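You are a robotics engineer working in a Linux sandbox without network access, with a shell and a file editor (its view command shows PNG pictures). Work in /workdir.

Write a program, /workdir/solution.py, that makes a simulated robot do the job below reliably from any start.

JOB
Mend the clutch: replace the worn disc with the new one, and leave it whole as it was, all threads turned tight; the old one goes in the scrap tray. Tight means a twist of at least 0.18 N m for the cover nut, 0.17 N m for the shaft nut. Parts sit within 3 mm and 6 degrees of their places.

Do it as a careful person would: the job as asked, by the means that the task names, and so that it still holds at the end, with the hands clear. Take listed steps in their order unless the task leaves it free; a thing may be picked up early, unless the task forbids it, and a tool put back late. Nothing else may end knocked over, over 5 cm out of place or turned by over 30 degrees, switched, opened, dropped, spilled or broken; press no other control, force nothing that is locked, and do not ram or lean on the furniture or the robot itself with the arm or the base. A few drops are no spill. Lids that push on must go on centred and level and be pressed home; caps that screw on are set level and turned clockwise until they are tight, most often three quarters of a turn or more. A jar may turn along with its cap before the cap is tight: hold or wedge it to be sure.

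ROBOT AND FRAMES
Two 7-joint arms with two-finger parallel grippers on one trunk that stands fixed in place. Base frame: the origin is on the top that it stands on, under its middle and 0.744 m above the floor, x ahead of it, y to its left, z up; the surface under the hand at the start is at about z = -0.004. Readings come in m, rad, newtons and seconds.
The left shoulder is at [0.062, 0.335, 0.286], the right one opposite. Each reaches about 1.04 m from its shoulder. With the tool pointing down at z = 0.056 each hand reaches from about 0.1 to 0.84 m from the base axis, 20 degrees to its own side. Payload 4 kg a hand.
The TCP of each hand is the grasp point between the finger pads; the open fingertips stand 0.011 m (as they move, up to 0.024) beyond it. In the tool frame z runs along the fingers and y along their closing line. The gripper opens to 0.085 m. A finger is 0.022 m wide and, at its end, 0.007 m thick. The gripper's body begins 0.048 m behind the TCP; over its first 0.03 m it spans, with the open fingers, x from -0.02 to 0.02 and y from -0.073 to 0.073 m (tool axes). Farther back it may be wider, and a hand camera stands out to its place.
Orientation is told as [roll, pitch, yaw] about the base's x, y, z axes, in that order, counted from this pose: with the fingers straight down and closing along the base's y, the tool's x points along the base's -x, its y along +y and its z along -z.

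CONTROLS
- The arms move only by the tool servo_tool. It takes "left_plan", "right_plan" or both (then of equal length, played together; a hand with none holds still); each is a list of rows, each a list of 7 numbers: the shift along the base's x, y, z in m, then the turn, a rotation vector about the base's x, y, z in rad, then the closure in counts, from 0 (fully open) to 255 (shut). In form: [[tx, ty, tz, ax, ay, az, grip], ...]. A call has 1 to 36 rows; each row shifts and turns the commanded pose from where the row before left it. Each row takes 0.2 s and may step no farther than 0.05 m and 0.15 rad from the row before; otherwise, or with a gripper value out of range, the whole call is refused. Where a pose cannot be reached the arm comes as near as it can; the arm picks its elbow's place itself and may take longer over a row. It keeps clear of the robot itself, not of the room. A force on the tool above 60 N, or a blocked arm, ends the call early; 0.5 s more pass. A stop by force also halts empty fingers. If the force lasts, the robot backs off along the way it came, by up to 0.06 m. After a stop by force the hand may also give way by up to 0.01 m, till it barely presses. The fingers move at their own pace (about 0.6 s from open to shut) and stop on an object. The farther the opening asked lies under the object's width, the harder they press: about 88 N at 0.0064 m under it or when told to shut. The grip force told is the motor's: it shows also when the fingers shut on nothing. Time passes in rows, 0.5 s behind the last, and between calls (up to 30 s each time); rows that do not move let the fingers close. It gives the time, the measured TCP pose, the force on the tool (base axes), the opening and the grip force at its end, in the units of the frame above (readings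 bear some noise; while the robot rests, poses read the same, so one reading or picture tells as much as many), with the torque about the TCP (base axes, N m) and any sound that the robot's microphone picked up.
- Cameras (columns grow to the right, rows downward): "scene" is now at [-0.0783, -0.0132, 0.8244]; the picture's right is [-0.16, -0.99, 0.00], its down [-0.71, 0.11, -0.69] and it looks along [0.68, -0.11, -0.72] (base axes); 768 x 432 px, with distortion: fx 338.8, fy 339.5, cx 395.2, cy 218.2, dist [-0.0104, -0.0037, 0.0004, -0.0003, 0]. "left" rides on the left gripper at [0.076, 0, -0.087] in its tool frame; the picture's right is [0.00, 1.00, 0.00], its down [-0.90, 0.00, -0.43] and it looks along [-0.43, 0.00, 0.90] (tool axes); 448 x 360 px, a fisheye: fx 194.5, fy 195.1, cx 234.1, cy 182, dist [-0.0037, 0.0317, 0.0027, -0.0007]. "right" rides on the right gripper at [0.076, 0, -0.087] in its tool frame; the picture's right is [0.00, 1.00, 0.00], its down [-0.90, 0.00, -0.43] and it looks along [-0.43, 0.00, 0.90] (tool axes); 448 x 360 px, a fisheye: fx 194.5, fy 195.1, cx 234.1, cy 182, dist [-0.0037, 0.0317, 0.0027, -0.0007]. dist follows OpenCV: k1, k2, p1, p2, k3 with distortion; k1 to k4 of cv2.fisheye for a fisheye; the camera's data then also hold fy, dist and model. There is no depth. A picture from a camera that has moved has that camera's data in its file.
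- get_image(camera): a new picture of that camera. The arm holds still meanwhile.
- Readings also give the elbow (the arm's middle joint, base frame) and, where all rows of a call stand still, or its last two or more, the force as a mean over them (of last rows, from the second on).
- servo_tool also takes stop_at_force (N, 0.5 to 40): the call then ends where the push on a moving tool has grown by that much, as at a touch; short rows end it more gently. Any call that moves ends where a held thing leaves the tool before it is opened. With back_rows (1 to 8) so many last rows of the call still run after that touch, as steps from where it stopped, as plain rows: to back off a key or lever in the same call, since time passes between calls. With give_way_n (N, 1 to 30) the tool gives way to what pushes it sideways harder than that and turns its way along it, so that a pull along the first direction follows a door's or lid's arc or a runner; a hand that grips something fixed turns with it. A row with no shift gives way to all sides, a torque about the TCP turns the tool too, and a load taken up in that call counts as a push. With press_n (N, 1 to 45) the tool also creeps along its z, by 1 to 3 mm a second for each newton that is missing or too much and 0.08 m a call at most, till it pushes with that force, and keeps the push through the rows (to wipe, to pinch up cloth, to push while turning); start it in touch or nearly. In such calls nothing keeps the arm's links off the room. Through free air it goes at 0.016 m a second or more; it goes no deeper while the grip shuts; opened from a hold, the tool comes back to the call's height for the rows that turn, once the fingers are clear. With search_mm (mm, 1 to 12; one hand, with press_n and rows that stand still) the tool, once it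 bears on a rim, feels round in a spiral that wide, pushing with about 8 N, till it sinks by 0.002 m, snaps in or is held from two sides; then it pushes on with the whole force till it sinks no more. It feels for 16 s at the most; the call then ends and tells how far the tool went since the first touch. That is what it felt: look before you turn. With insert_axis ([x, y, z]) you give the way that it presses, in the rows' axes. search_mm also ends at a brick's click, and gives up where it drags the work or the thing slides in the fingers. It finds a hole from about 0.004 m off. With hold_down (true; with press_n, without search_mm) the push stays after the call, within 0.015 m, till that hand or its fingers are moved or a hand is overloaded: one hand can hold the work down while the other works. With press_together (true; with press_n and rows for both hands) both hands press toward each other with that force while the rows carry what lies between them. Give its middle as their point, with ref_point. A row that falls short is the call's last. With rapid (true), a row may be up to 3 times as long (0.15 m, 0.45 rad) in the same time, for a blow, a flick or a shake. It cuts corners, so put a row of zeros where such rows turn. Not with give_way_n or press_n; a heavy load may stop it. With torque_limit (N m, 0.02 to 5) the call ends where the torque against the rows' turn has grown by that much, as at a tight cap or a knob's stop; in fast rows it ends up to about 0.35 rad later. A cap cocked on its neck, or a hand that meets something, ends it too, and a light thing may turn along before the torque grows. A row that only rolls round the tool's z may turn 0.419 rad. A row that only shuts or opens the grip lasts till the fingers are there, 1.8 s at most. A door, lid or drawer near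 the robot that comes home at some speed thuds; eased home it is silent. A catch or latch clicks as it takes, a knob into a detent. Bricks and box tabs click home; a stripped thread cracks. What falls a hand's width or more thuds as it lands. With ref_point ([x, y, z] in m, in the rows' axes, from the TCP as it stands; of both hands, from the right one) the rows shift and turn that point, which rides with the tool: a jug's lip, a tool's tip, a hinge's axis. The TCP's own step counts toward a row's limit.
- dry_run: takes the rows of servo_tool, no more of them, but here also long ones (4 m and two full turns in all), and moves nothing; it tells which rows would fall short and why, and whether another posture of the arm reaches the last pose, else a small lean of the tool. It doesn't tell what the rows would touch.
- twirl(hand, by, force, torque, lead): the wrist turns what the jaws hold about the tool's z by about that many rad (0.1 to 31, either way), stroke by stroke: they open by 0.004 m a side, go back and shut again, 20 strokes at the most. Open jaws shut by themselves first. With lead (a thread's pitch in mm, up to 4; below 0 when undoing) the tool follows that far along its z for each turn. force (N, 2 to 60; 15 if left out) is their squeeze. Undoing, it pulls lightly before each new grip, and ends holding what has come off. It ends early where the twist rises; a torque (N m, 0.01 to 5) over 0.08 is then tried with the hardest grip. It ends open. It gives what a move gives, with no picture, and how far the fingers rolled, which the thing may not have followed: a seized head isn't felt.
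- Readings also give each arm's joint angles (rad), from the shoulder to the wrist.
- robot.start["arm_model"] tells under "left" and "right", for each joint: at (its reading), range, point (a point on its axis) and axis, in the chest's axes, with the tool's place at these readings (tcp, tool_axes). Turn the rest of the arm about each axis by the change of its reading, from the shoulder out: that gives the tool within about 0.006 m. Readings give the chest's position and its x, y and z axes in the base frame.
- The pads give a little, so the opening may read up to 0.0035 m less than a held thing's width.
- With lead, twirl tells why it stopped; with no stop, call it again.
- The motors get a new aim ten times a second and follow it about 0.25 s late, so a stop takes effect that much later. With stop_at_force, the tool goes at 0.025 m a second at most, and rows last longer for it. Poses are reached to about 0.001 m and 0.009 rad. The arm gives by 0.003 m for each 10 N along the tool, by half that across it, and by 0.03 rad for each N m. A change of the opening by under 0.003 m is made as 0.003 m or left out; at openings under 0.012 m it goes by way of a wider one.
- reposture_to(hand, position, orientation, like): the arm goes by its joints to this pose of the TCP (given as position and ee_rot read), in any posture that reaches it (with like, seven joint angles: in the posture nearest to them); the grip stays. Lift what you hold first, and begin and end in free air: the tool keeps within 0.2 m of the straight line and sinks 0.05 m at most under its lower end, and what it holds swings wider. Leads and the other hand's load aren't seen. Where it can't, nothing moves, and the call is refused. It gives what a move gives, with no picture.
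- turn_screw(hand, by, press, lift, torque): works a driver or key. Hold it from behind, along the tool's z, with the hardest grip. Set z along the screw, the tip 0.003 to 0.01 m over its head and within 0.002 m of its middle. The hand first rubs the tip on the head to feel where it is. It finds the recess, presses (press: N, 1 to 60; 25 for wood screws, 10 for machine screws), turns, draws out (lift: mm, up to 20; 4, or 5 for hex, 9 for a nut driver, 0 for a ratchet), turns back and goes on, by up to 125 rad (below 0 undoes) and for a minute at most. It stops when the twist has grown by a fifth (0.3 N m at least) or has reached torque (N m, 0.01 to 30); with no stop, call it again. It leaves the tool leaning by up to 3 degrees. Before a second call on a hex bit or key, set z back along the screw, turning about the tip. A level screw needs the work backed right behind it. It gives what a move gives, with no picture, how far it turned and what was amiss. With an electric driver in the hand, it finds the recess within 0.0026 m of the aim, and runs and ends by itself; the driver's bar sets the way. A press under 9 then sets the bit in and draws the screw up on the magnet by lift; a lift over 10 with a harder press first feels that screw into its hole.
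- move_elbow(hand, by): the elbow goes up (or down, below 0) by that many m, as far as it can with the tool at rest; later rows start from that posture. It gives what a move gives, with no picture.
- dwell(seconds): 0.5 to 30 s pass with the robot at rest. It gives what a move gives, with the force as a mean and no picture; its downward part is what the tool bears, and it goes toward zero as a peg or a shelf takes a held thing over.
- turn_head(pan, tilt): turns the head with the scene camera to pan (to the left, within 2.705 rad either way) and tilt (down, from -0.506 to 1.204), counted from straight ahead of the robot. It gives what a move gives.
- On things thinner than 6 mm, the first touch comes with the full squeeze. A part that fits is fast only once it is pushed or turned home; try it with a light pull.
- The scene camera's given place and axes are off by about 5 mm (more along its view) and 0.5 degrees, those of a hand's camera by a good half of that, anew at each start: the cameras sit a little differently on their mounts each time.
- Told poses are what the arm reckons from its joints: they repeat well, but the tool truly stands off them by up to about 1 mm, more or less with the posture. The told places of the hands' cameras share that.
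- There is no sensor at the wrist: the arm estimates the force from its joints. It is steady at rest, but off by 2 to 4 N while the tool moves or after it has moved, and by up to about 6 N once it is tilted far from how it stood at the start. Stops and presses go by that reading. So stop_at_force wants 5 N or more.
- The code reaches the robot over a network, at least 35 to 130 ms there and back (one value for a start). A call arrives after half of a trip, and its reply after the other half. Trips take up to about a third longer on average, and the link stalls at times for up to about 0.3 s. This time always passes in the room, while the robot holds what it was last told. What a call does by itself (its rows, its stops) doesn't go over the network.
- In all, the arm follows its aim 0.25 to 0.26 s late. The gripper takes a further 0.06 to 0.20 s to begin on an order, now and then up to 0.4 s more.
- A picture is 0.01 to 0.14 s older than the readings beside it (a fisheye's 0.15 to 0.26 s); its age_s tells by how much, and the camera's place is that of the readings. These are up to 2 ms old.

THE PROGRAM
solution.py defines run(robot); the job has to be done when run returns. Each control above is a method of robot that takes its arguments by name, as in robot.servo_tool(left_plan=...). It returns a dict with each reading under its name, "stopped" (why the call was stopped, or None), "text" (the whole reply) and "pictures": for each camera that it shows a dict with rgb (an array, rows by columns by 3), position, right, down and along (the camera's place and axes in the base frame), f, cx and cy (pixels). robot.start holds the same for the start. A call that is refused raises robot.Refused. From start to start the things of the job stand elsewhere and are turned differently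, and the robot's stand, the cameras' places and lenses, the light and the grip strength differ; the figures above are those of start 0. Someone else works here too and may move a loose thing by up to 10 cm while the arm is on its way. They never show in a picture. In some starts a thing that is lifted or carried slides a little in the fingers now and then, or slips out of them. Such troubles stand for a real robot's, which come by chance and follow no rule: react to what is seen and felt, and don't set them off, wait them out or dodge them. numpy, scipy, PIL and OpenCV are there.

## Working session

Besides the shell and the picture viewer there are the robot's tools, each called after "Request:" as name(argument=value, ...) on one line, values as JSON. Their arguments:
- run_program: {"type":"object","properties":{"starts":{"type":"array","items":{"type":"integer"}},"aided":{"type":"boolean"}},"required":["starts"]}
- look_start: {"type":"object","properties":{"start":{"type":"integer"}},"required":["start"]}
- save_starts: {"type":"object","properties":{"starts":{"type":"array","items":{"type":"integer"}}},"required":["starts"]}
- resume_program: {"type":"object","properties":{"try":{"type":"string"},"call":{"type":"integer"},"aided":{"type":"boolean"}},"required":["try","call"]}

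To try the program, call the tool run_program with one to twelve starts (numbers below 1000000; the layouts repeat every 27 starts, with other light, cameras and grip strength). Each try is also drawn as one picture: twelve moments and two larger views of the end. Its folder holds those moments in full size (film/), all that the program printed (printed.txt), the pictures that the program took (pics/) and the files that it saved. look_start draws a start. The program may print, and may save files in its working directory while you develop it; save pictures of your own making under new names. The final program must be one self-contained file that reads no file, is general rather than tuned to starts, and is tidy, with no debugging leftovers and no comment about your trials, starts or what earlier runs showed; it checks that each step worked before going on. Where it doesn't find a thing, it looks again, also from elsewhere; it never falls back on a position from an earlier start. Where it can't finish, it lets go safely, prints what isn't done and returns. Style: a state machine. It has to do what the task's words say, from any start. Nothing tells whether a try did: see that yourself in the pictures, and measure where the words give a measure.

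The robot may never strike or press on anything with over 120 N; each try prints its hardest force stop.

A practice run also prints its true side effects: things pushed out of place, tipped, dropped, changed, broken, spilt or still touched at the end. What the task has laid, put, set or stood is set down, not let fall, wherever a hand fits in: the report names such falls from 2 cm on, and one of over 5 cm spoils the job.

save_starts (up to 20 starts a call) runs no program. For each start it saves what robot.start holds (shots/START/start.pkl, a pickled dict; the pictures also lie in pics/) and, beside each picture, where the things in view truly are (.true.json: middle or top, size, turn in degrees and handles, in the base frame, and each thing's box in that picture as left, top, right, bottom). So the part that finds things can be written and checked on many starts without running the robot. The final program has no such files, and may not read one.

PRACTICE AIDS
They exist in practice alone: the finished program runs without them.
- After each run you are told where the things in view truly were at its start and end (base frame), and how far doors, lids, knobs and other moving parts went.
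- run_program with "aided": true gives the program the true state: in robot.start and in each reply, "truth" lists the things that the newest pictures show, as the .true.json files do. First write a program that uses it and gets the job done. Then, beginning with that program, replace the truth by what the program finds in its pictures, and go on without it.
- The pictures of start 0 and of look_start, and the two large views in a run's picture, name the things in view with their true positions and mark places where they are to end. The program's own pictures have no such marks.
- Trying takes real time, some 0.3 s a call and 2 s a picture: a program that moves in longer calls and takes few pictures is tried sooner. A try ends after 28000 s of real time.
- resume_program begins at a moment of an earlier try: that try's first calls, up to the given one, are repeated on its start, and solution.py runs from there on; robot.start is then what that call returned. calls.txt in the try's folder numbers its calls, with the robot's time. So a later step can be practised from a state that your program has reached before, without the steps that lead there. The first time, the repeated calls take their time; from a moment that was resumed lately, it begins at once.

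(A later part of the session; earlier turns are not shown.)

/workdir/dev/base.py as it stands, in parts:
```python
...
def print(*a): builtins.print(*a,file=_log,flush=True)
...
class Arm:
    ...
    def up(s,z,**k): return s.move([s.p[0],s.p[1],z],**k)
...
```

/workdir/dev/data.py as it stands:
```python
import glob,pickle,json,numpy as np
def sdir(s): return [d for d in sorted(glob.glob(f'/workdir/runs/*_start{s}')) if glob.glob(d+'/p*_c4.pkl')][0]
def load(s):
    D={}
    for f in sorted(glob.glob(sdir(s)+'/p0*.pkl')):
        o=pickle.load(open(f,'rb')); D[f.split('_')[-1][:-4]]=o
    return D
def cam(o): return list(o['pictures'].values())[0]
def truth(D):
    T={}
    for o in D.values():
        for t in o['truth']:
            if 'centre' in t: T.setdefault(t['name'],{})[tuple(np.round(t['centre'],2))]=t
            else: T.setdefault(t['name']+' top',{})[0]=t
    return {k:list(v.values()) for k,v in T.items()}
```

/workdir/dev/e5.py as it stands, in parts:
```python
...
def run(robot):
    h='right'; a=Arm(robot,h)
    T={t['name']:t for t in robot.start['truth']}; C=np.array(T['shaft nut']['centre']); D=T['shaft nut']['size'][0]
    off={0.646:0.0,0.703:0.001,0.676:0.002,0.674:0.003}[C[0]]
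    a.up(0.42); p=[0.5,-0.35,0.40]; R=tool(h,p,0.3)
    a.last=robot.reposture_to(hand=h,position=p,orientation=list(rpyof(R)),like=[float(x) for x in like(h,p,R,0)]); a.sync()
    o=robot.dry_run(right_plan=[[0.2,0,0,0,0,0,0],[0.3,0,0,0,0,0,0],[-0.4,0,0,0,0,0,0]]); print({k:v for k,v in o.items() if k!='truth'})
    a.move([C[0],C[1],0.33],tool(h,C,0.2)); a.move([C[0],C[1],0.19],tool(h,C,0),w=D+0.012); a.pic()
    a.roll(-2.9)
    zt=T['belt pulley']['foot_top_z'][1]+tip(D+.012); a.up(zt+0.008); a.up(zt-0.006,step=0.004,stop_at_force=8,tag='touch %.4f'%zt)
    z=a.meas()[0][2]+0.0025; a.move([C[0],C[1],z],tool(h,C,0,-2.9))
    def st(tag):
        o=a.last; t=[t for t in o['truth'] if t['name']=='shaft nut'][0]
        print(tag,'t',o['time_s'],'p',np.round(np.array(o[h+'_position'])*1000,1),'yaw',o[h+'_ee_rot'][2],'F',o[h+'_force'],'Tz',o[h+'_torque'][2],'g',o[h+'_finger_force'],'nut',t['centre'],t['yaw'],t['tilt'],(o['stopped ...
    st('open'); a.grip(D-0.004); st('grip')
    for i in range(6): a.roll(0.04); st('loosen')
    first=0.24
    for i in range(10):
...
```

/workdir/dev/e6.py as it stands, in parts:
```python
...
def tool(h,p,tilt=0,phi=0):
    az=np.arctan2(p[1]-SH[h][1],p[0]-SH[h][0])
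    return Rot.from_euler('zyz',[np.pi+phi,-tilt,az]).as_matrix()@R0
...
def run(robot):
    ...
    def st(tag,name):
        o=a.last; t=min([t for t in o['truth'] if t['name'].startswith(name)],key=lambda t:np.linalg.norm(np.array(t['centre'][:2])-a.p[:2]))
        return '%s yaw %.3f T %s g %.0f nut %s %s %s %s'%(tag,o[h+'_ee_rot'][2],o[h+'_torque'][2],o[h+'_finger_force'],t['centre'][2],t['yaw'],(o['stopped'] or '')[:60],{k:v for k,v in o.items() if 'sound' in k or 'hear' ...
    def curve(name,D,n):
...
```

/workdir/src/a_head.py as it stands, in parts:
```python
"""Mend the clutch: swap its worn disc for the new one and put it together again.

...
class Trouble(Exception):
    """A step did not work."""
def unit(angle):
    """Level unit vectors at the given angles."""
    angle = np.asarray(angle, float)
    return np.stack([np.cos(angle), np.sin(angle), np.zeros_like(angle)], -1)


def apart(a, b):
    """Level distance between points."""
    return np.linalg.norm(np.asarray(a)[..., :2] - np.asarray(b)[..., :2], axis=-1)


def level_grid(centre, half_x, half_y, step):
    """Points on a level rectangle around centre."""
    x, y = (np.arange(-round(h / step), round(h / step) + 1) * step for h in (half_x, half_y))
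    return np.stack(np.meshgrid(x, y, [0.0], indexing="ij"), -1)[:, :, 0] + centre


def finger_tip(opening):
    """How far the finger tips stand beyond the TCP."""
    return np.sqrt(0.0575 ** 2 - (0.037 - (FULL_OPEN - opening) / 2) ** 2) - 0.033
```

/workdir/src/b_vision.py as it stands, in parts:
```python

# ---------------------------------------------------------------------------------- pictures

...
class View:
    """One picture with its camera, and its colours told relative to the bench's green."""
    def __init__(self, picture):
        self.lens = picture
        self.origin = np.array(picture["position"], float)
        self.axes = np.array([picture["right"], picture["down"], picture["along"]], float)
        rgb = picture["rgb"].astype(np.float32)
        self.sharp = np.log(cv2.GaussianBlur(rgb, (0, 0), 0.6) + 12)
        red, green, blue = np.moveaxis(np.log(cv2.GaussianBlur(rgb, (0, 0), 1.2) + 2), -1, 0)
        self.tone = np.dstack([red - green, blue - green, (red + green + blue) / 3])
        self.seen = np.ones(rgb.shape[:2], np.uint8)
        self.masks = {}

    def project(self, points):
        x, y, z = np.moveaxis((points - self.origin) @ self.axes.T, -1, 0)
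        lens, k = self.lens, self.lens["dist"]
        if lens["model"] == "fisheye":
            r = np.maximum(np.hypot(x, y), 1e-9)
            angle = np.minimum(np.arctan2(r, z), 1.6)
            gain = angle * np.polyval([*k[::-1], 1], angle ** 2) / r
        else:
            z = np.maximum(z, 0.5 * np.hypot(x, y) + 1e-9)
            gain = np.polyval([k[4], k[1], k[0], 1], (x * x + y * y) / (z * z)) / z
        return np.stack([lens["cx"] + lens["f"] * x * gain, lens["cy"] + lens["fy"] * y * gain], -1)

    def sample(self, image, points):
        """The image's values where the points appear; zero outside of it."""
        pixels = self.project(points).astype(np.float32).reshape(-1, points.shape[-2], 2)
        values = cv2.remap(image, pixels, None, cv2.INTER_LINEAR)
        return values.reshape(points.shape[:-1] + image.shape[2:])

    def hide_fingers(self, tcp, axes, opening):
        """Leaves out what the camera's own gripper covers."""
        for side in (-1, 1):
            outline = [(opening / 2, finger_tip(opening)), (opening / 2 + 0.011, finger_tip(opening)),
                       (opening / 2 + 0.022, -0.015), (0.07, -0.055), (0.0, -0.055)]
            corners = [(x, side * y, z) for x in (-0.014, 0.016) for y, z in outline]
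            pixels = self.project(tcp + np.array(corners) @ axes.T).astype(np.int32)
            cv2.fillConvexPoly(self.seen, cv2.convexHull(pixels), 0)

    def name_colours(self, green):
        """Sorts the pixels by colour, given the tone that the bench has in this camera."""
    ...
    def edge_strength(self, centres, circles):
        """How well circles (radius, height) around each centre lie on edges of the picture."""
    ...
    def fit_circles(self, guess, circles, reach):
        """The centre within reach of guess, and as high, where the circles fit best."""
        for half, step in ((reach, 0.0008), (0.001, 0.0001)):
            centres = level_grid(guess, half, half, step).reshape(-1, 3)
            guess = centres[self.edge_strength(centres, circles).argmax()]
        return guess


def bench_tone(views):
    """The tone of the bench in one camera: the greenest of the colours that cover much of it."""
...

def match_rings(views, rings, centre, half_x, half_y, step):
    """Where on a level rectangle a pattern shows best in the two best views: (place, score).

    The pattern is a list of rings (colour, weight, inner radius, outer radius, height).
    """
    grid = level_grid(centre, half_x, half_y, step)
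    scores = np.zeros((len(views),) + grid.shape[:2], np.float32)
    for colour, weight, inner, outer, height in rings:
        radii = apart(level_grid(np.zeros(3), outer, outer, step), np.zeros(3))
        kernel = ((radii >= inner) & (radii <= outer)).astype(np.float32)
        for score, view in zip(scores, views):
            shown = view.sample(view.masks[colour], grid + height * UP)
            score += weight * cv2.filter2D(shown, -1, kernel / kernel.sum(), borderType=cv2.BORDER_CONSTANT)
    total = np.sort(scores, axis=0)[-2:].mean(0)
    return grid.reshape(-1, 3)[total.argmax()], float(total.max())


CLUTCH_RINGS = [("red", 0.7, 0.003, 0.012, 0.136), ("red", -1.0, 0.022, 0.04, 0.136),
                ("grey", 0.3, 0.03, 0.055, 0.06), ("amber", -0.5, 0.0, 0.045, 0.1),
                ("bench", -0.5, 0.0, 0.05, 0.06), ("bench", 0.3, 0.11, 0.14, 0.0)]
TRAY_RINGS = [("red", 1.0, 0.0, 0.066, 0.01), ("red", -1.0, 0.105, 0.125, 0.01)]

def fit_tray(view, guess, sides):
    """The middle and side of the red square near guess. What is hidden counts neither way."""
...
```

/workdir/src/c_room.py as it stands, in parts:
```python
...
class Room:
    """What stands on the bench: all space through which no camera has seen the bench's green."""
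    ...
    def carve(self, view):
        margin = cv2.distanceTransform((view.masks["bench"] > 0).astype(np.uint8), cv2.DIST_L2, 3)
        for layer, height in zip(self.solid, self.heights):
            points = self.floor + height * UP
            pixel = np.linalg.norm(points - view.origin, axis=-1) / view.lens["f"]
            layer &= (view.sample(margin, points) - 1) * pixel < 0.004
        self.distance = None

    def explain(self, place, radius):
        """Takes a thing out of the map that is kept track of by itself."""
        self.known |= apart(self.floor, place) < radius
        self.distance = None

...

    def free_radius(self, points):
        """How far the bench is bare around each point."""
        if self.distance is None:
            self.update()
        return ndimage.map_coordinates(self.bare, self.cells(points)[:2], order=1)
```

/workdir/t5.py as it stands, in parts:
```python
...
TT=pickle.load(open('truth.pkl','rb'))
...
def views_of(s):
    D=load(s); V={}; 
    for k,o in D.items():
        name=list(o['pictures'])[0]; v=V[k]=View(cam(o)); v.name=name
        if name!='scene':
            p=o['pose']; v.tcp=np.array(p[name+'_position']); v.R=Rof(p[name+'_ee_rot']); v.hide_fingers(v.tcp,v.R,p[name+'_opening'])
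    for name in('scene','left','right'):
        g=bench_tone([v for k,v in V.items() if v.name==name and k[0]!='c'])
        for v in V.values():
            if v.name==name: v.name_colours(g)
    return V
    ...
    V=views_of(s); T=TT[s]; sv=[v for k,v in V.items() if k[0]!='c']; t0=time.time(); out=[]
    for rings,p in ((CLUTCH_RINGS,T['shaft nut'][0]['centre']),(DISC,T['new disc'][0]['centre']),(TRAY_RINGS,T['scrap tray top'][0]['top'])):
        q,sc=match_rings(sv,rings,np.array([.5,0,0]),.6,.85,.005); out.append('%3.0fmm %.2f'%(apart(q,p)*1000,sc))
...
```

View /workdir/v/a.png

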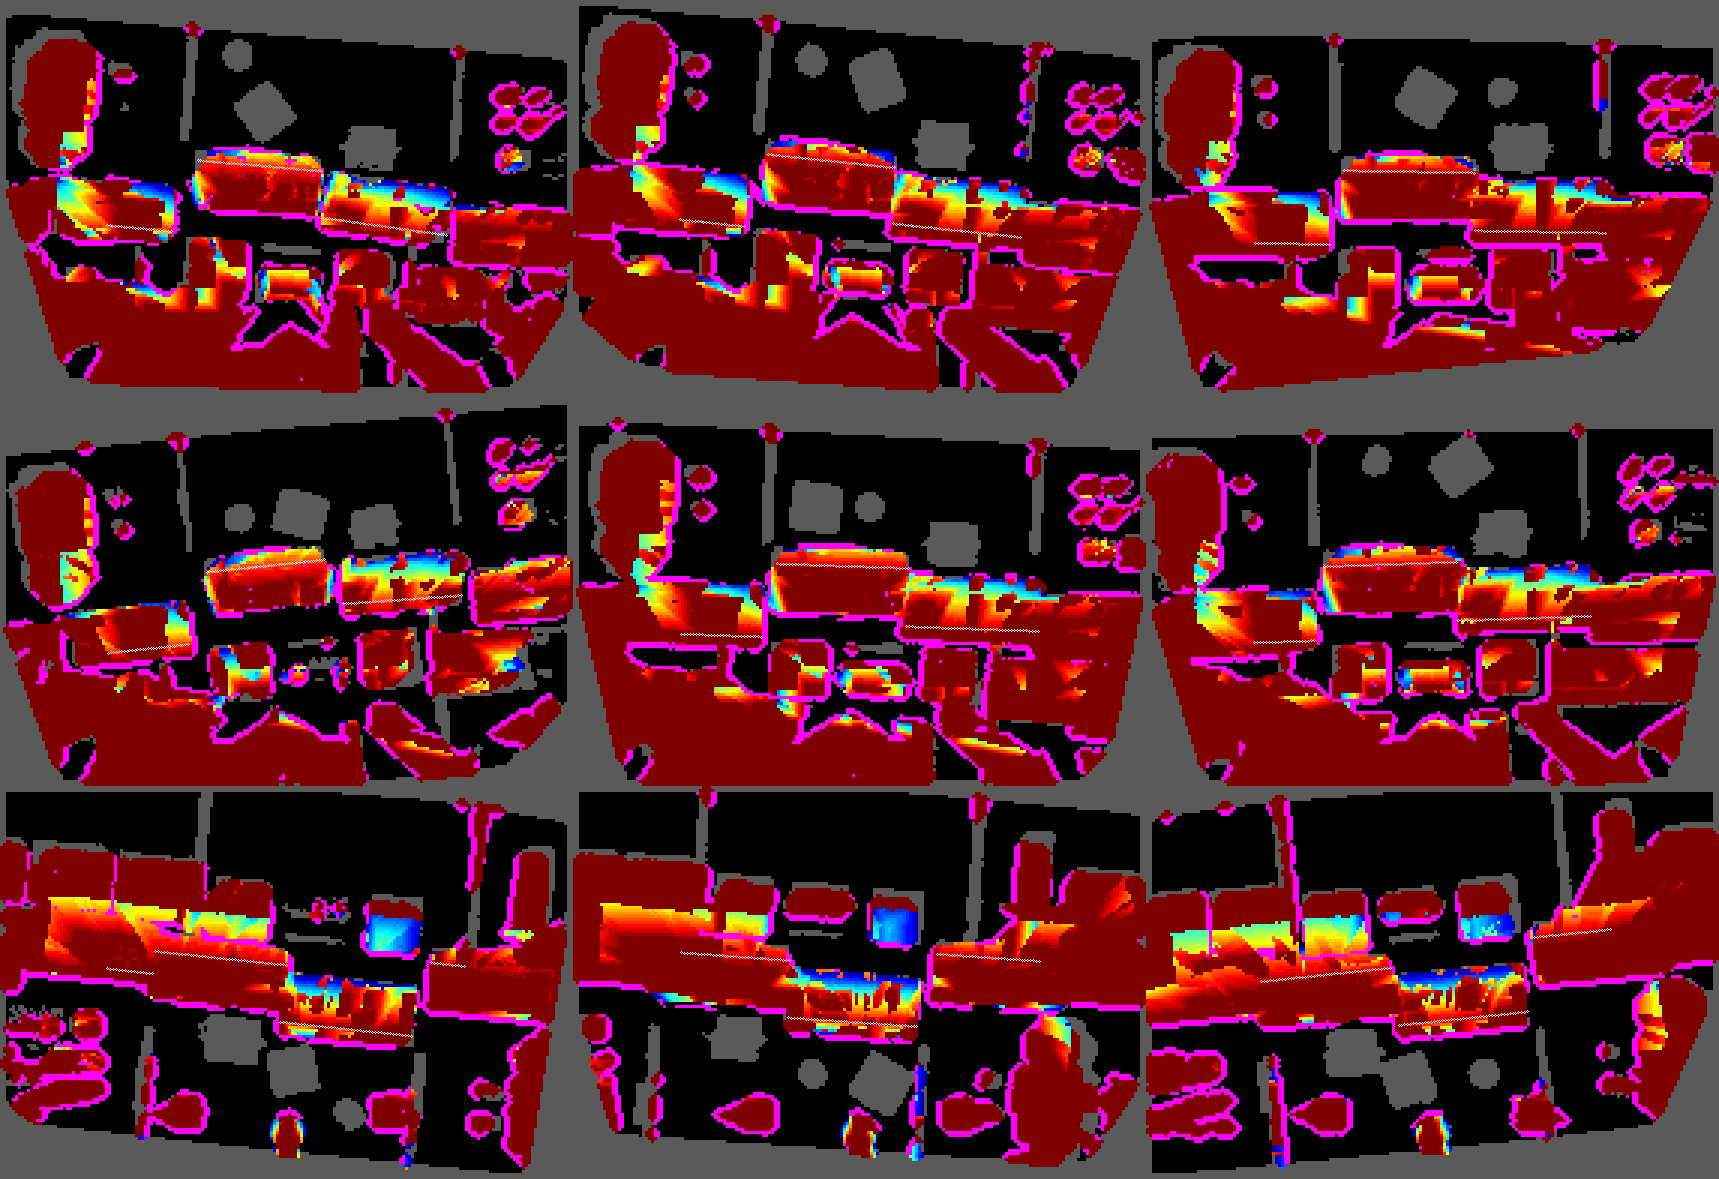

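```bash
cd /workdir; cat > src/d_arm.py <<'EOF'

# ---------------------------------------------------------------------------------- the arms
# A pose is [x, y, z, heading, tilt, roll] of the TCP: the fingers lean by tilt toward heading,
# and with no roll the hand's camera is on that side. More roll is counter-clockwise from above.

DOWN = np.diag([-1.0, 1.0, -1.0])
HAND_BALLS = np.array([(0, 0, -0.31, 0.048), (0, 0, -0.26, 0.042), (0, 0, -0.21, 0.04),
                       (0, 0, -0.16, 0.042), (0, 0, -0.11, 0.04), (0.076, 0, -0.087, 0.026),
                       (0, 0.045, -0.06, 0.028), (0, -0.045, -0.06, 0.028),
                       (0, 0.025, 0.0, 0.022), (0, -0.025, 0.0, 0.022)])


def tool_axes(poses):
    angles = np.stack([np.pi + poses[..., 5], -poses[..., 4], poses[..., 3]], -1)
    turns = Rotation.from_euler("zyz", angles.reshape(-1, 3)).as_matrix()
    return (turns @ DOWN).reshape(poses.shape[:-1] + (3, 3))


def finger_line(poses):
    return unit(poses[..., 3]) * np.sin(poses[..., 4:5]) - UP * np.cos(poses[..., 4:5])


def changed(pose, rise=0.0, roll=0.0):
    return pose + np.array([0, 0, rise, 0, 0, roll])


class Slipped(Trouble):
    """What the hand held has left it."""


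class Arm:
    """One arm: its geometry, and its moves with checks on how they went."""

    def __init__(self, robot, side):
        self.robot, self.side, self.shoulder = robot, side, SHOULDERS[side]
        self.reply = robot.start
        self.aim, self.aim_axes = self.tcp, self.axes       # what the robot was last told
        self.pose = None
        self.opening = FULL_OPEN
        self.load = None                                    # width of what the fingers hold
        self.camera_error = np.zeros(6)                     # shift and turn, in the tool's axes

    def reading(self, name):
        return np.array(self.reply[f"{self.side}_{name}"], float)

    @property
    def tcp(self):
        return self.reading("position")

    @property
    def axes(self):
        return Rotation.from_euler("xyz", self.reading("ee_rot")).as_matrix() @ DOWN

    def azimuth(self, points):
        line = np.asarray(points)[..., :3] - self.shoulder
        return np.arctan2(line[..., 1], line[..., 0])

    def facing(self, tcp, tilt=0.0):
        return np.array([*tcp, self.azimuth(tcp), tilt, 0.0])

    # Geometry, with the elbow up.

    def balls(self, poses):
        """Balls that enclose arm and hand (centres, radii), and whether each pose can be reached."""
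        axes = tool_axes(poses)
        wrist = poses[..., :3] - WRIST_TO_TCP * axes[..., 2]
        span = np.linalg.norm(wrist - self.shoulder, axis=-1, keepdims=True)
        along = (wrist - self.shoulder) / span
        across = UP - along * along[..., 2:]
        across /= np.linalg.norm(across, axis=-1, keepdims=True)
        foot = (UPPER_ARM ** 2 - FOREARM ** 2 + span ** 2) / (2 * span)
        elbow = self.shoulder + foot * along + np.sqrt(np.maximum(UPPER_ARM ** 2 - foot ** 2, 0)) * across
        straight = ((wrist - elbow) * axes[..., 2]).sum(-1) > FOREARM * np.cos(WRIST_BEND)
        reached = (span[..., 0] > REACH[0]) & (span[..., 0] < REACH[1] + 1e-4) & straight
        links = [self.shoulder + t * (elbow - self.shoulder) for t in (0.55, 0.7, 0.85, 1.0)]
        links += [elbow + t * (wrist - elbow) for t in np.arange(1, 8) / 8]
        hand = poses[..., None, :3] + HAND_BALLS[:, :3] @ np.swapaxes(axes, -1, -2)
        radii = np.concatenate([[0.048] * 4, np.linspace(0.047, 0.04, 7), HAND_BALLS[:, 3]])
        return np.concatenate([np.stack(links, -2), hand], -2), radii, reached

    def to_polar(self, pose):
        """The pose with x and y replaced by the wrist's distance and azimuth from the shoulder."""
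        wrist = pose[:3] - WRIST_TO_TCP * finger_line(pose)
        return np.array([apart(wrist, self.shoulder), self.azimuth(wrist), *pose[2:]])

    def from_polar(self, polar):
        """The reverse of to_polar, with the hand drawn in where it would be out of reach."""
        hand = WRIST_TO_TCP * finger_line(polar)
        rise = polar[..., 2] - hand[..., 2] - self.shoulder[2]
        radius = np.minimum(polar[..., 0], np.sqrt(np.maximum(REACH[1] ** 2 - rise ** 2, 0)))
        tcp = self.shoulder + radius[..., None] * unit(polar[..., 1]) + hand
        return np.concatenate([tcp[..., :2], polar[..., 2:]], -1)

    def drawn_in(self, pose):
        return self.from_polar(self.to_polar(pose))

    def legs(self, goal, height):
        """The way to goal by rising to height, swinging across and sinking: three lists of poses."""
        start, end = self.to_polar(self.pose), self.to_polar(goal)
        corners = [start, changed(start, height - start[2]), changed(end, height - end[2]), end]
        legs = []
        for a, b in zip(corners, corners[1:]):
            for count in range(1, 200):
                leg = self.from_polar(np.linspace(a, b, count + 1))
                shift, turn = self.steps(leg[:, :3], tool_axes(leg))
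                if (np.linalg.norm(shift, axis=1).max() < 0.04 and np.linalg.norm(turn, axis=1).max() < 0.13
                        and abs(a - b)[3:].max() < 0.3 * count):
                    break
            legs.append(leg[1:])
        return legs

    @staticmethod
    def steps(places, axes):
        turns = axes[1:] @ np.swapaxes(axes[:-1], 1, 2)
        return np.diff(places, axis=0), Rotation.from_matrix(turns).as_rotvec()

    # Moves.

    def send(self, shifts, turns, **options):
        """Plays rows. Returns whether they were cut short."""
        closure = float(np.clip(255 * (1 - self.opening / FULL_OPEN), 0, 255))
        for first in range(0, len(shifts), 36):
            rows = np.hstack([shifts, turns])[first:first + 36]
            plan = [[*map(float, row), closure] for row in rows]
            self.reply = self.robot.servo_tool(**{f"{self.side}_plan": plan}, **options)
            self.aim = self.aim + rows[:, :3].sum(0)
            for row in rows:
                self.aim_axes = Rotation.from_rotvec(row[3:]).as_matrix() @ self.aim_axes
            short = bool(self.reply["stopped"]) or np.linalg.norm(self.aim - self.tcp) > 0.008
            if self.load and not self.holds(self.load):
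                self.load = None
                self.take_stock()
                raise Slipped("it slipped out of the fingers")
            if short or "press_n" in options:
                self.take_stock("stop_at_force" in options)
                return short
        return False

    def take_stock(self, height_only=False):
        """After a stop the robot's aim is where the tool has got to."""
        if height_only:
            self.aim[2] = self.pose[2] = self.tcp[2]
            return
        self.aim, self.aim_axes = self.tcp, self.axes
        if self.pose is not None:
            unrolled = tool_axes(changed(self.pose, roll=-self.pose[5])).T @ self.axes
            self.pose = np.array([*self.tcp, *self.pose[3:5], np.arctan2(-unrolled[1, 0], unrolled[0, 0])])

    def follow(self, poses):
        self.pose = poses[-1].copy()
        steps = self.steps(np.vstack([self.aim, poses[:, :3]]), np.vstack([[self.aim_axes], tool_axes(poses)]))
        if self.send(*steps):
            raise Trouble(f"the {self.side} arm could not go on")

    def line(self, pose, step=0.035):
        count = max(np.linalg.norm(pose[:3] - self.pose[:3]) / step, abs(pose - self.pose)[3:].sum() / 0.12)
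        self.follow(np.linspace(self.pose, pose, int(count) + 2)[1:])

    def settle(self, pose):
        """Goes to a pose in free air, and takes out what the arm misses it by."""
        self.line(pose)
        for _ in range(2):
            twist = Rotation.from_matrix(tool_axes(pose) @ self.axes.T).magnitude()
            if apart(self.tcp, pose) < 0.0003 and twist < 0.005:
                break
            self.aim, self.aim_axes = self.tcp, self.axes
            self.line(pose)

    def lower(self, height):
        """Sinks gently to height. Returns whether it met something."""
        drop = self.pose[2] - height
        count = int(np.clip(drop / 0.005 + 1, 1, 36))
        self.pose[2] = height
        return self.send(np.tile(-UP * drop / count, (count, 1)), np.zeros((count, 3)), stop_at_force=7)

    def roll(self, angle, rise=0.0, step=0.41, **options):
        """Rolls an upright hand about its own axis. Returns whether it was stopped."""
        count = int(abs(angle) / step) + 1
        axis = np.tile(-self.aim_axes[:, 2] / count, (count, 1))
        self.pose = changed(self.pose, rise, angle)
        return self.send(axis * rise, axis * angle, **options)

    def wait(self, rows=1, **options):
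        return self.send(np.zeros((rows, 3)), np.zeros((rows, 3)), **options)

    def open(self, opening):
        self.load, self.opening = None, min(opening, FULL_OPEN)
        self.wait()

    def grip(self, width, squeeze):
        """Shuts on a thing of that width. The more squeeze, the harder."""
        self.opening = width - squeeze
        for _ in range(2):
            self.wait()
            if self.holds(width):
                return
        raise Trouble("the fingers did not find it")

    def holds(self, width):
        return self.reading("finger_force") > 5 and -0.0042 < self.reading("opening") - width < 0.004

    def unfold(self, pose):
        """From wherever the arm starts, up and into the elbow-up posture at pose."""
        rise = max(0.42 - self.tcp[2], 0.0)
        count = int(rise / 0.04) + 1
        self.send(np.tile(UP * rise / count, (count, 1)), np.zeros((count, 3)))
        x, y, z = pose[:3] - WRIST_TO_TCP * finger_line(pose) - self.shoulder
        span = np.linalg.norm([x, y, z])
        elbow = np.arccos((span ** 2 - UPPER_ARM ** 2 - FOREARM ** 2) / (2 * UPPER_ARM * FOREARM))
        lift = np.arccos(z / span) - np.arctan2(FOREARM * np.sin(elbow), UPPER_ARM + FOREARM * np.cos(elbow))
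        swing = np.arctan2(y, x) * (1 if self.side == "right" else -1)
        joints = [swing, lift, 0, elbow, 0, np.pi - pose[4] - lift - elbow, 0]
        self.reply = self.robot.reposture_to(
            hand=self.side, position=pose[:3].tolist(), like=[float(q) for q in joints],
            orientation=Rotation.from_matrix(tool_axes(pose) @ DOWN).as_euler("xyz").tolist())
        self.pose = pose.copy()
        self.take_stock()

    def look(self):
        """A picture from the hand's camera, placed with what is known of the camera's error."""
        self.wait()
        view = View(self.robot.get_image(camera=self.side)["pictures"][self.side])
        view.mount(self.axes, self.camera_error)
        view.hide_fingers(self.tcp, self.reading("opening"))
        return view

EOF
python3 - <<'EOF'
import re
s=open('/workdir/src/b_vision.py').read()
s=s.replace('''        self.origin = np.array(picture["position"], float)
        self.axes = np.array([picture["right"], picture["down"], picture["along"]], float)
''','''        self.mount(np.eye(3), np.zeros(6))
''')
s=s.replace('''    def project(self, points):''','''    def mount(self, tool, error):
        """Places the camera where it is told to be, but for a shift and a turn in the tool's axes."""
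        told = np.array([self.lens["right"], self.lens["down"], self.lens["along"]], float)
        self.tool = tool
        self.origin = self.lens["position"] + tool @ error[:3]
        self.axes = told @ Rotation.from_rotvec(tool @ error[3:]).as_matrix().T

    def project(self, points):''')
s=s.replace("def hide_fingers(self, tcp, axes, opening):","def hide_fingers(self, tcp, opening):").replace("np.array(corners) @ axes.T","np.array(corners) @ self.tool.T")
s+='''
def find_studs(views, axis):
    """The two cover nuts' tops, as first guesses, from views of the clutch around the shaft nut's top."""
    spokes = np.arange(0.88, 1.08, 0.01)[:, None, None] * unit(np.radians(np.arange(0, 180, 1.0)))
    sizes = np.linalg.norm(spokes, axis=-1, keepdims=True)
    pairs = axis + sizes * (COVER_NUT_TOP - NUT_TOP) * UP + STUD_RADIUS * np.stack([spokes, -spokes])
    score = sum(view.edge_strength(pairs, COVER_NUT_FACE) for view in views).sum(0)
    return pairs.reshape(2, -1, 3)[:, score.argmax()]


def adjust(views, points, faces, reach):
    """Fits points (tops of round faces) and the camera's error to views from one hand's camera.

    Returns the points, the error, and by how many pixels the middling sighting is still off.
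    """
    pixels = np.array([[view.project(view.fit_circles(point, face, reach)) for point, face in zip(points, faces)]
                       for view in views])

    def misfit(unknowns):
        for view in views:
            view.mount(view.tool, unknowns[:6])
        off = np.array([view.project(unknowns[6:].reshape(-1, 3)) for view in views]) - pixels
        return np.concatenate([off.ravel() / 0.4, unknowns[:3] / 0.004, unknowns[3:6] / 0.007])

    fit = least_squares(misfit, np.concatenate([np.zeros(6), np.ravel(points)]), loss="soft_l1", x_scale=0.001)
    return fit.x[6:].reshape(-1, 3), fit.x[:6], 0.4 * np.median(abs(misfit(fit.x)[:-6]))

'''
s=s.replace('''TRAY_RINGS =''','''SHAFT_NUT_FACE, COVER_NUT_FACE = [(0.0153, 0.0), (0.0042, 0.0)], [(0.0124, 0.0), (0.003, 0.0)]
TRAY_RINGS =''')
open('/workdir/src/b_vision.py','w').write(s)
EOF
sed -i 's/v.hide_fingers(v.tcp,v.R,/v.mount(v.R,np.zeros(6)); v.hide_fingers(v.tcp,/' t5.py
cat > t6.py <<'EOF'
exec(open('t5.py').read().split("if __name__")[0])
for s in (map(int,sys.argv[1:]) if len(sys.argv)>1 else range(27)):
    V=views_of(s); T=TT[s]; sv=[v for k,v in V.items() if k[0]!='c']; cv=[v for k,v in V.items() if k[0]=='c']; t0=time.time()
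    q,sc=match_rings(sv,CLUTCH_RINGS,np.array([.5,0,0]),.6,.85,.005)
    q,sc=match_rings(cv[:1],CLUTCH_RINGS[:2],q,.05,.05,.001)
    P,e,r=adjust(cv,[q+.136*UP],[SHAFT_NUT_FACE],.014)
    S=find_studs(cv,P[0]); F=[SHAFT_NUT_FACE]+[COVER_NUT_FACE]*2
    P,e,r=adjust(cv,[P[0],*S],F,.005); P,e,r=adjust(cv,P,F,.002)
    top=lambda t:np.array([*t['centre'][:2],t['foot_top_z'][1]])
    tr=[top(T['shaft nut'][0])]+[min(map(top,T['cover nut']),key=lambda x:apart(x,p)) for p in P[1:]]
    print(s,' '.join(str(np.round((p-t)*1000,1)) for p,t in zip(P,tr)),'s %.3f %.3f'%(apart(P[1],P[2])/.16,T['clutch cover'][0]['size'][0]/.182),np.round(e*1000,0),'%.2f'%r,'%.1fs'%(time.time()-t0))
EOF
python3 t6.py
```

```text
0 [ 0.   0.9 -1.6] [ 0.1  1.2 -2.3] [-0.2  0.9 -2. ] s 0.928 0.923 [-4.  4.  1. -2. -1. -1.] 0.13 1.1s
1 [0.2 0.1 2.3] [-0.1 -0.3  1.6] [0.4 0.4 1.7] s 0.926 0.934 [-1.  0.  3. -3. -1.  3.] 0.15 0.9s
2 [-0.3 -0.2 -0.7] [ 0.1  0.3 -3.2] [ 0.5 -0.4 -1.8] s 0.945 0.940 [-1.  0.  1. -5.  1.  1.] 0.12 0.9s
3 [-0.2 -0.5  2.7] [ 0.1 -1.   0.6] [0.7 0.1 2. ] s 0.934 0.945 [-0. -1.  0. -5.  2.  1.] 0.18 0.9s
4 [ 0.3 -1.3 -1.5] [-0.1 -0.7 -2.2] [ 0.4 -0.9 -1.8] s 0.945 0.945 [ -2.   0.  -1.  -1.  -3. -10.] 0.09 0.9s
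5 [-0.  -0.4 -1.2] [-0.   1.1 -3.4] [ 0.1 -1.6 -2.8] s 0.980 0.967 [-5. -3. -0. -3. -4. -3.] 0.14 0.9s
6 [0.1 0.5 0.2] [-0.4 -0.5  1. ] [0.3 2.  1.5] s 0.910 0.929 [-3.  2. -0. -2. -1. -3.] 0.10 0.9s
7 [ 0.1  0.2 -1.3] [-0.   0.7 -2.1] [ 0.1 -1.9 -2.8] s 1.015 1.000 [-0. -1.  1. -2. -9. -5.] 0.16 0.8s
8 [-0.5 -0.2 -0.7] [-1.  -0.7 -2.7] [-0.3 -0.4 -1.7] s 0.923 0.923 [-2.  2.  4.  2. -1. -3.] 0.12 0.9s
9 [0.2 0.3 0.3] [-0.2 -0.2  0.2] [ 0.4  1.  -0.4] s 0.931 0.934 [-3. -2.  2.  1. -1. -5.] 0.11 0.9s
10 [0.  0.6 2.2] [ 1.4 -2.   3.9] [-0.4  2.1  2.2] s 0.896 0.923 [-2.  2.  0. -5.  3.  0.] 0.12 0.9s
11 [ 0.1  0.5 -1.8] [ 0.8 -0.9 -2.5] [ 1.   0.6 -2.5] s 0.922 0.934 [ -5.   3.   2.   1.   2. -11.] 0.12 0.9s
12 [0.3 0.6 0.8] [-0.2  0.2  0.6] [-0.2  1.2  0.2] s 0.920 0.929 [ 1.  1.  2.  2. -1. -3.] 0.09 0.9s
13 [ 0.  -0.7 -1.1] [-0.6 -0.7 -2.5] [-0.3 -0.5 -2.7] s 0.943 0.940 [-2.  0.  1. -2. -2. -2.] 0.15 0.9s
14 [-0.1  0.4  0.5] [ 1.2  0.4 -0.5] [-0.2  0.2 -0.6] s 0.928 0.929 [-0.  3.  2. -8.  2.  2.] 0.10 0.9s
15 [ 0.2  0.6 -0.3] [-0.   0.3  0.9] [1.3 2.  0.8] s 0.988 1.000 [-2.  2. -3. -6. -1. -7.] 0.19 0.9s
16 [ 0.1 -0.4 -0.3] [-0.1  0.4 -1.8] [ 0.6 -0.2 -1. ] s 0.986 0.984 [ 4.  2. -3. -3.  2. -6.] 0.14 1.0s
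17 [0.7 0.9 2.4] [0.2 0.1 2.1] [1.5 0.7 2. ] s 0.920 0.923 [-6.  3.  3. -3. -3. -6.] 0.13 0.9s
18 [ 0.5 -0.8 -2. ] [ 0.1 -1.  -2.1] [ 0.2  0.8 -2.5] s 0.974 0.984 [-1.  3.  3. -7. -1.  6.] 0.13 0.9s
19 [-0.5 -0.   1.5] [-0.5 -1.4  1.6] [-0.5  1.3  1.9] s 0.935 0.956 [-1.  1. -0. -1. -0.  1.] 0.12 0.9s
20 [ 0.4 -0.1 -0.6] [ 0.8  0.3 -0.7] [-0.2  0.5 -0.6] s 0.980 0.984 [-1.  1. -1.  2. -2. -0.] 0.14 0.9s
21 [ 0.3 -0.4  2.7] [ 0.7 -3.1  3.8] [0.7 3.2 3.5] s 0.894 0.929 [ 2.  1. -3. -0. -4. -7.] 0.16 0.9s
22 [-0.2 -0.3  0.4] [ 0.4  0.3 -1.2] [ 0.2 -1.2 -1.2] s 0.984 0.978 [-3.  1.  5. -1. -1. -3.] 0.10 0.9s
23 [-0.1  1.1 -1.7] [ 0.   1.6 -2.1] [-0.4  0.1 -3.2] s 0.985 0.973 [ 1. -0. -2. -4. -1. -4.] 0.12 0.9s
24 [ 0.4 -1.6 -2.3] [ 1.3  0.7 -4.3] [ 0.4 -3.3 -4. ] s 0.984 0.956 [-2.  3.  3. -3.  2. -2.] 0.10 0.9s
25 [-0.7  0.   2.6] [-1.5 -1.6  2.8] [-1.7  0.3  2.1] s 0.974 0.989 [ -3.  -3.   0. -10.   1.   3.] 0.19 0.8s
26 [-0.7 -0.6 -3.1] [-0.3 -0.7 -3.4] [-0.5 -1.6 -3.7] s 0.965 0.962 [-2.  3. -0.  0. -3.  2.] 0.13 1.0s
```

```bash
cd /workdir; python3 - <<'EOF'
s=open('src/d_arm.py').read()
s=s.replace('''        wrist = pose[:3] - WRIST_TO_TCP * finger_line(pose)
        return np.array([apart(wrist, self.shoulder), self.azimuth(wrist), *pose[2:]])''','''        wrist = pose[..., :3] - WRIST_TO_TCP * finger_line(pose)
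        return np.concatenate([np.stack([apart(wrist, self.shoulder), self.azimuth(wrist)], -1), pose[..., 2:]], -1)''')
s=s.replace('''    def lower(self, height):
        """Sinks gently to height. Returns whether it met something."""
        drop = self.pose[2] - height
        count = int(np.clip(drop / 0.005 + 1, 1, 36))
        self.pose[2] = height
        return self.send(np.tile(-UP * drop / count, (count, 1)), np.zeros((count, 3)), stop_at_force=7)
''','''    def creep(self, height, force=7.0):
        """Goes gently straight up or down to height. Returns whether it met something."""
        rise = height - self.pose[2]
        count = min(int(abs(rise) / 0.005) + 1, 36)
        self.pose = changed(self.pose, rise)
        return self.send(np.tile(UP * rise / count, (count, 1)), np.zeros((count, 3)), stop_at_force=force)

    def feel_for_hole(self):
        self.wait(rows=2, press_n=8, search_mm=4, insert_axis=[0, 0, -1])
''')
s=s.replace('''            legs.append(leg[1:])
''','''            if abs(a - b).max() > 1e-4:
                legs.append(leg[1:])
''').replace("three lists of poses","up to three runs of poses")
open('src/d_arm.py','w').write(s)
s=open('src/c_room.py').read()
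s=s.replace('''    def free_radius(''','''    def clearance(self, arm, poses, columns, load=None):
        """The least gap between the arm at each pose and the map or the columns (x, y, radius, top).

        It is -1 where a pose is out of reach. The load is given by its radius and its depth under the TCP.
        """
        centres, radii, reached = arm.balls(poses)
        if load:
            rim = load[0] * unit(np.arange(12) * np.pi / 6) * np.repeat([1, 0.4], 6)[np.arange(12) * 7 % 12, None]
            centres = np.concatenate([centres, poses[..., None, :3] + rim - load[1] * UP], -2)
            radii = np.concatenate([radii, np.zeros(len(rim))])
        gap = self.gap(centres)
        for x, y, radius, top in columns:
            beside, above = apart(centres, (x, y)) - radius, centres[..., 2] - top
            gap = np.minimum(gap, np.where(np.minimum(beside, above) > 0, np.hypot(beside, above),
                                           np.maximum(beside, above)))
        return np.where(reached, (gap - radii).min(-1), -1.0)

    def free_radius(''').replace("rim = load[0] * unit(np.arange(12) * np.pi / 6) * np.repeat([1, 0.4], 6)[np.arange(12) * 7 % 12, None]","rim = np.vstack([share * load[0] * unit(np.arange(10) * np.pi / 5) for share in (0.4, 1)])")
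open('src/c_room.py','w').write(s)
EOF
cat > src/e_parts.py <<'EOF'

# ---------------------------------------------------------------------------------- the parts

@dataclass(eq=False)
class Part:
    """A round part. Heights count from its foot, and a place is the middle of its foot."""

    name: str
    colour: str
    seat: float                 # height of its foot above the bench when it is fitted
    height: float
    width: float                # of its top, where the fingers take it
    bore: float                 # radius
    floor: float                # the fingers stay above this height
    skirt: float = 0.0          # radius of a wider lower part
    ears: float = 0.0           # how far ears stand out from its axis
    slack: float = 0.006        # it is in place when it has sunk to within this of its seat
    tilt: float = 0.0           # of the tool, to take it off or to fit it
    pitch: float = 0.0
    state: str = "fitted"       # or loose, held, lost, scrapped
    home: np.ndarray = None
    place: np.ndarray = None
    spot: np.ndarray = None     # room on the bench that is kept for it

    def scaled(self, size):
        lengths = ("seat", "height", "width", "bore", "floor", "skirt", "ears", "slack")
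        return replace(self, **{name: size * getattr(self, name) for name in lengths})

    @property
    def radius(self):
        return max(self.width / 2, self.skirt)

    @property
    def extent(self):
        return max(self.radius, self.ears)

    @property
    def circles(self):
        """The round edges that show from above, as (radius, height)."""
        return [(self.width / 2, self.height), (self.bore, self.height)] + [(self.skirt, SKIRT)] * (self.skirt > 0)

    @property
    def rings(self):
        """The pattern that it makes when it stands on the bench."""
        inner, height = (self.skirt / 2, SKIRT) if self.skirt else (self.bore + 0.001, 0.7 * self.height)
        return [(self.colour, 0.5, inner, 0.9 * self.radius, height), ("bench", -1.0, 0.0, 0.8 * self.radius, height),
                ("bench", 0.7, self.radius + 0.007, self.radius + 0.016, height)]

    def grasp(self, places, headings, tilt):
        """The poses in which the fingers hold it at places."""
        poses = np.zeros(np.shape(headings) + (6,))
        poses[..., 3], poses[..., 4] = headings, tilt
        tips = places + UP * (self.floor + FINGER_WIDTH / 2 * abs(np.sin(tilt))) + 0.003 * np.sign(tilt) * unit(headings)
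        poses[..., :3] = tips - finger_tip(self.width) * finger_line(poses)
        return poses


SKIRT = 0.006                   # thickness of the discs' flanges and of the cover's edge
COVER_NUT = Part("cover nut", "grey", 0.0545, 0.021, 0.026, 0.003, 0.0115, slack=0.0085, pitch=0.001)
NEW_DISC = Part("new disc", "amber", 0.036, 0.022, 0.028, 0.008, 0.008, skirt=0.047, tilt=LEAN, state="loose")
STACK = [Part("shaft nut", "red", 0.128, 0.016, 0.032, 0.0043, 0.004, slack=0.0108, pitch=0.00125),
         Part("pulley", "grey", 0.110, 0.018, 0.058, 0.008, 0.004),
         Part("spacer", "amber", 0.098, 0.012, 0.028, 0.008, 0.002),
         COVER_NUT, COVER_NUT,
         Part("cover", "grey", 0.048, 0.050, 0.0436, 0.008, 0.040, skirt=0.062, ears=0.091, slack=0.003),
         Part("spring", "blue", 0.058, 0.018, 0.026, 0.009, 0.002, tilt=LEAN),
         replace(NEW_DISC, name="worn disc", colour="grey", state="fitted")]

EOF
cat > src/f_job.py <<'EOF'

# ---------------------------------------------------------------------------------- the job

TOUR = [(0.42, 0.42), (0.70, 0.45), (0.72, 0.12), (0.48, 0.10), (0.27, 0.13)]      # of the left hand
SECOND_TOUR = [(0.22, 0.62), (0.55, 0.68), (0.85, 0.30), (0.85, 0.0), (0.60, 0.25), (0.30, 0.33)]
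SWINGS = np.radians([0, 15, -15, 30, -30, 50, -50, 75, -75, 100, -100, 125, -125])
TILTS = [-0.5, -0.35, 0.0, 0.2, 0.3, 0.38, LEAN, 0.54, 0.61, 0.68, 0.75, 0.85]
HOVER = 0.055
FIRM, HARD = 0.005, 0.007       # how far under a part's width the fingers are told to shut


class Job:
    """The state machine: each state is a method that returns the next one."""

    def __init__(self, robot):
        self.robot = robot
        self.room = Room()
        self.arms = [Arm(robot, side) for side in SHOULDERS]
        self.green = {}                     # the bench's tone in each camera
        self.views = []
        self.worker = self.arm = None       # the arm that works at the clutch; the one now in use
        self.axis = self.tray = None        # places on the bench
        self.tray_side, self.size = None, 1.0
        self.new_disc = NEW_DISC.scaled(0.96)
        self.parts, self.agenda = [], []    # the agenda lists (part, the state it is to get into)
        self.part = self.grasp = None       # the part at hand; (arm, tilt) with which it is held
        self.offset = self.marked = None    # where its foot is, and appeared at first, in the tool's axes
        self.failures = 0

    def run(self):
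        state = self.survey
        while state:
            try:
                state = state()
            except (Trouble, self.robot.Refused) as trouble:
                state = self.after(state, trouble)

    def after(self, state, trouble):
        """The state that follows a step that did not work."""
        print(f"{state.__name__}{' ' + self.part.name if self.part else ''}: {trouble}")
        self.failures += 1
        if isinstance(trouble, Slipped):
            self.part.state, self.part.place = "lost", self.on_bench(self.arm.tcp)
        if state == self.give_up:
            return None
        return self.recover if self.failures <= 8 else self.give_up

    # ---- States: looking at the work.

    def survey(self):
        """Looks over the bench, maps it, and finds the clutch, the new disc and the tray."""
        for arm in self.arms:
            arm.open(FULL_OPEN)
            arm.unfold(self.rest_pose(arm))
        views = {"scene": []}
        for tilt in (0.75, 1.15):
            self.robot.turn_head(pan=0.0, tilt=tilt)
            views["scene"].append(View(self.robot.get_image(camera="scene")["pictures"]["scene"]))
        for tour in (TOUR, SECOND_TOUR):
            for arm in self.arms:
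                views.setdefault(arm.side, []).extend(self.tour(arm, tour))
            for camera, taken in views.items():
                self.green[camera] = bench_tone(taken)
                for view in taken:
                    view.name_colours(self.green[camera])
            self.views = sum(views.values(), [])
            found = [match_rings(self.views, rings, np.array([0.5, 0, 0]), 0.6, 0.85, 0.005)
                     for rings in (CLUTCH_RINGS, self.new_disc.rings, TRAY_RINGS)]
            if min(score for _, score in found) > 0.75:
                break
        else:
            raise Trouble("the clutch, the new disc and the tray are not all to be seen")
        self.axis, self.new_disc.place, self.tray = (place for place, _ in found)
        for view in self.views:
            self.room.carve(view)
        for place, radius in ((self.axis, 0.11), (self.new_disc.place, 0.065), (self.tray, 0.11)):
            self.room.explain(place, radius)
        above = min(self.views, key=lambda view: apart(view.origin, self.tray) + (view.lens["model"] != "fisheye"))
        self.tray_side = fit_tray(above, self.tray, np.arange(0.116, 0.17, 0.004))[1] or 0.14
        self.worker = min(self.arms, key=lambda arm: apart(arm.shoulder, self.axis))
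        return self.measure

    def measure(self):
        """Finds the three nuts from close by, the camera's error with them, and the heights by touch."""
        arm = self.use(self.worker)
        arm.open(FULL_OPEN)
        above = arm.facing(self.axis + 0.205 * UP)
        aside = np.append(0.07 * unit(above[3] + np.pi / 2), np.zeros(3))
        leaning = self.best_pose(STACK[-1], (arm, LEAN), self.axis + 0.17 * UP)[0]
        views = []
        for pose in (leaning, above + aside, above - aside, changed(above, roll=2.1), changed(above, roll=-2.1)):
            self.travel(arm, arm.drawn_in(pose))
            views.append(self.look(arm))
            self.room.carve(views[-1])
        guess = match_rings(views[:1], CLUTCH_RINGS[:2], self.axis, 0.06, 0.06, 0.001)[0] + 0.136 * UP
        tops = adjust(views, [guess], [SHAFT_NUT_FACE], 0.014)[0]
        tops = [tops[0], *find_studs(views, tops[0])]
        for reach in (0.005, 0.002):
            tops, error, misfit = adjust(views, tops, [SHAFT_NUT_FACE] + [COVER_NUT_FACE] * 2, reach)
        self.size = apart(tops[1], tops[2]) / (2 * STUD_RADIUS)
        if misfit > 0.5 or abs(self.size - 1) > 0.15 or apart(tops[1:].mean(0), tops[0]) > 0.003:
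            raise Trouble("what is seen there does not fit the clutch")
        arm.camera_error = error
        self.axis = tops[0] - NUT_TOP * self.size * UP
        self.lay_out(tops[1:])
        other = self.other(arm)
        if self.work_cost(other) < self.work_cost(arm) - 0.5:
            self.worker = other
            return self.measure

        nut = self.parts[0]
        arm.open(nut.width + 0.012)
        self.travel(arm, self.over_clutch(nut.grasp(nut.home, above[3], 0.0), nut))
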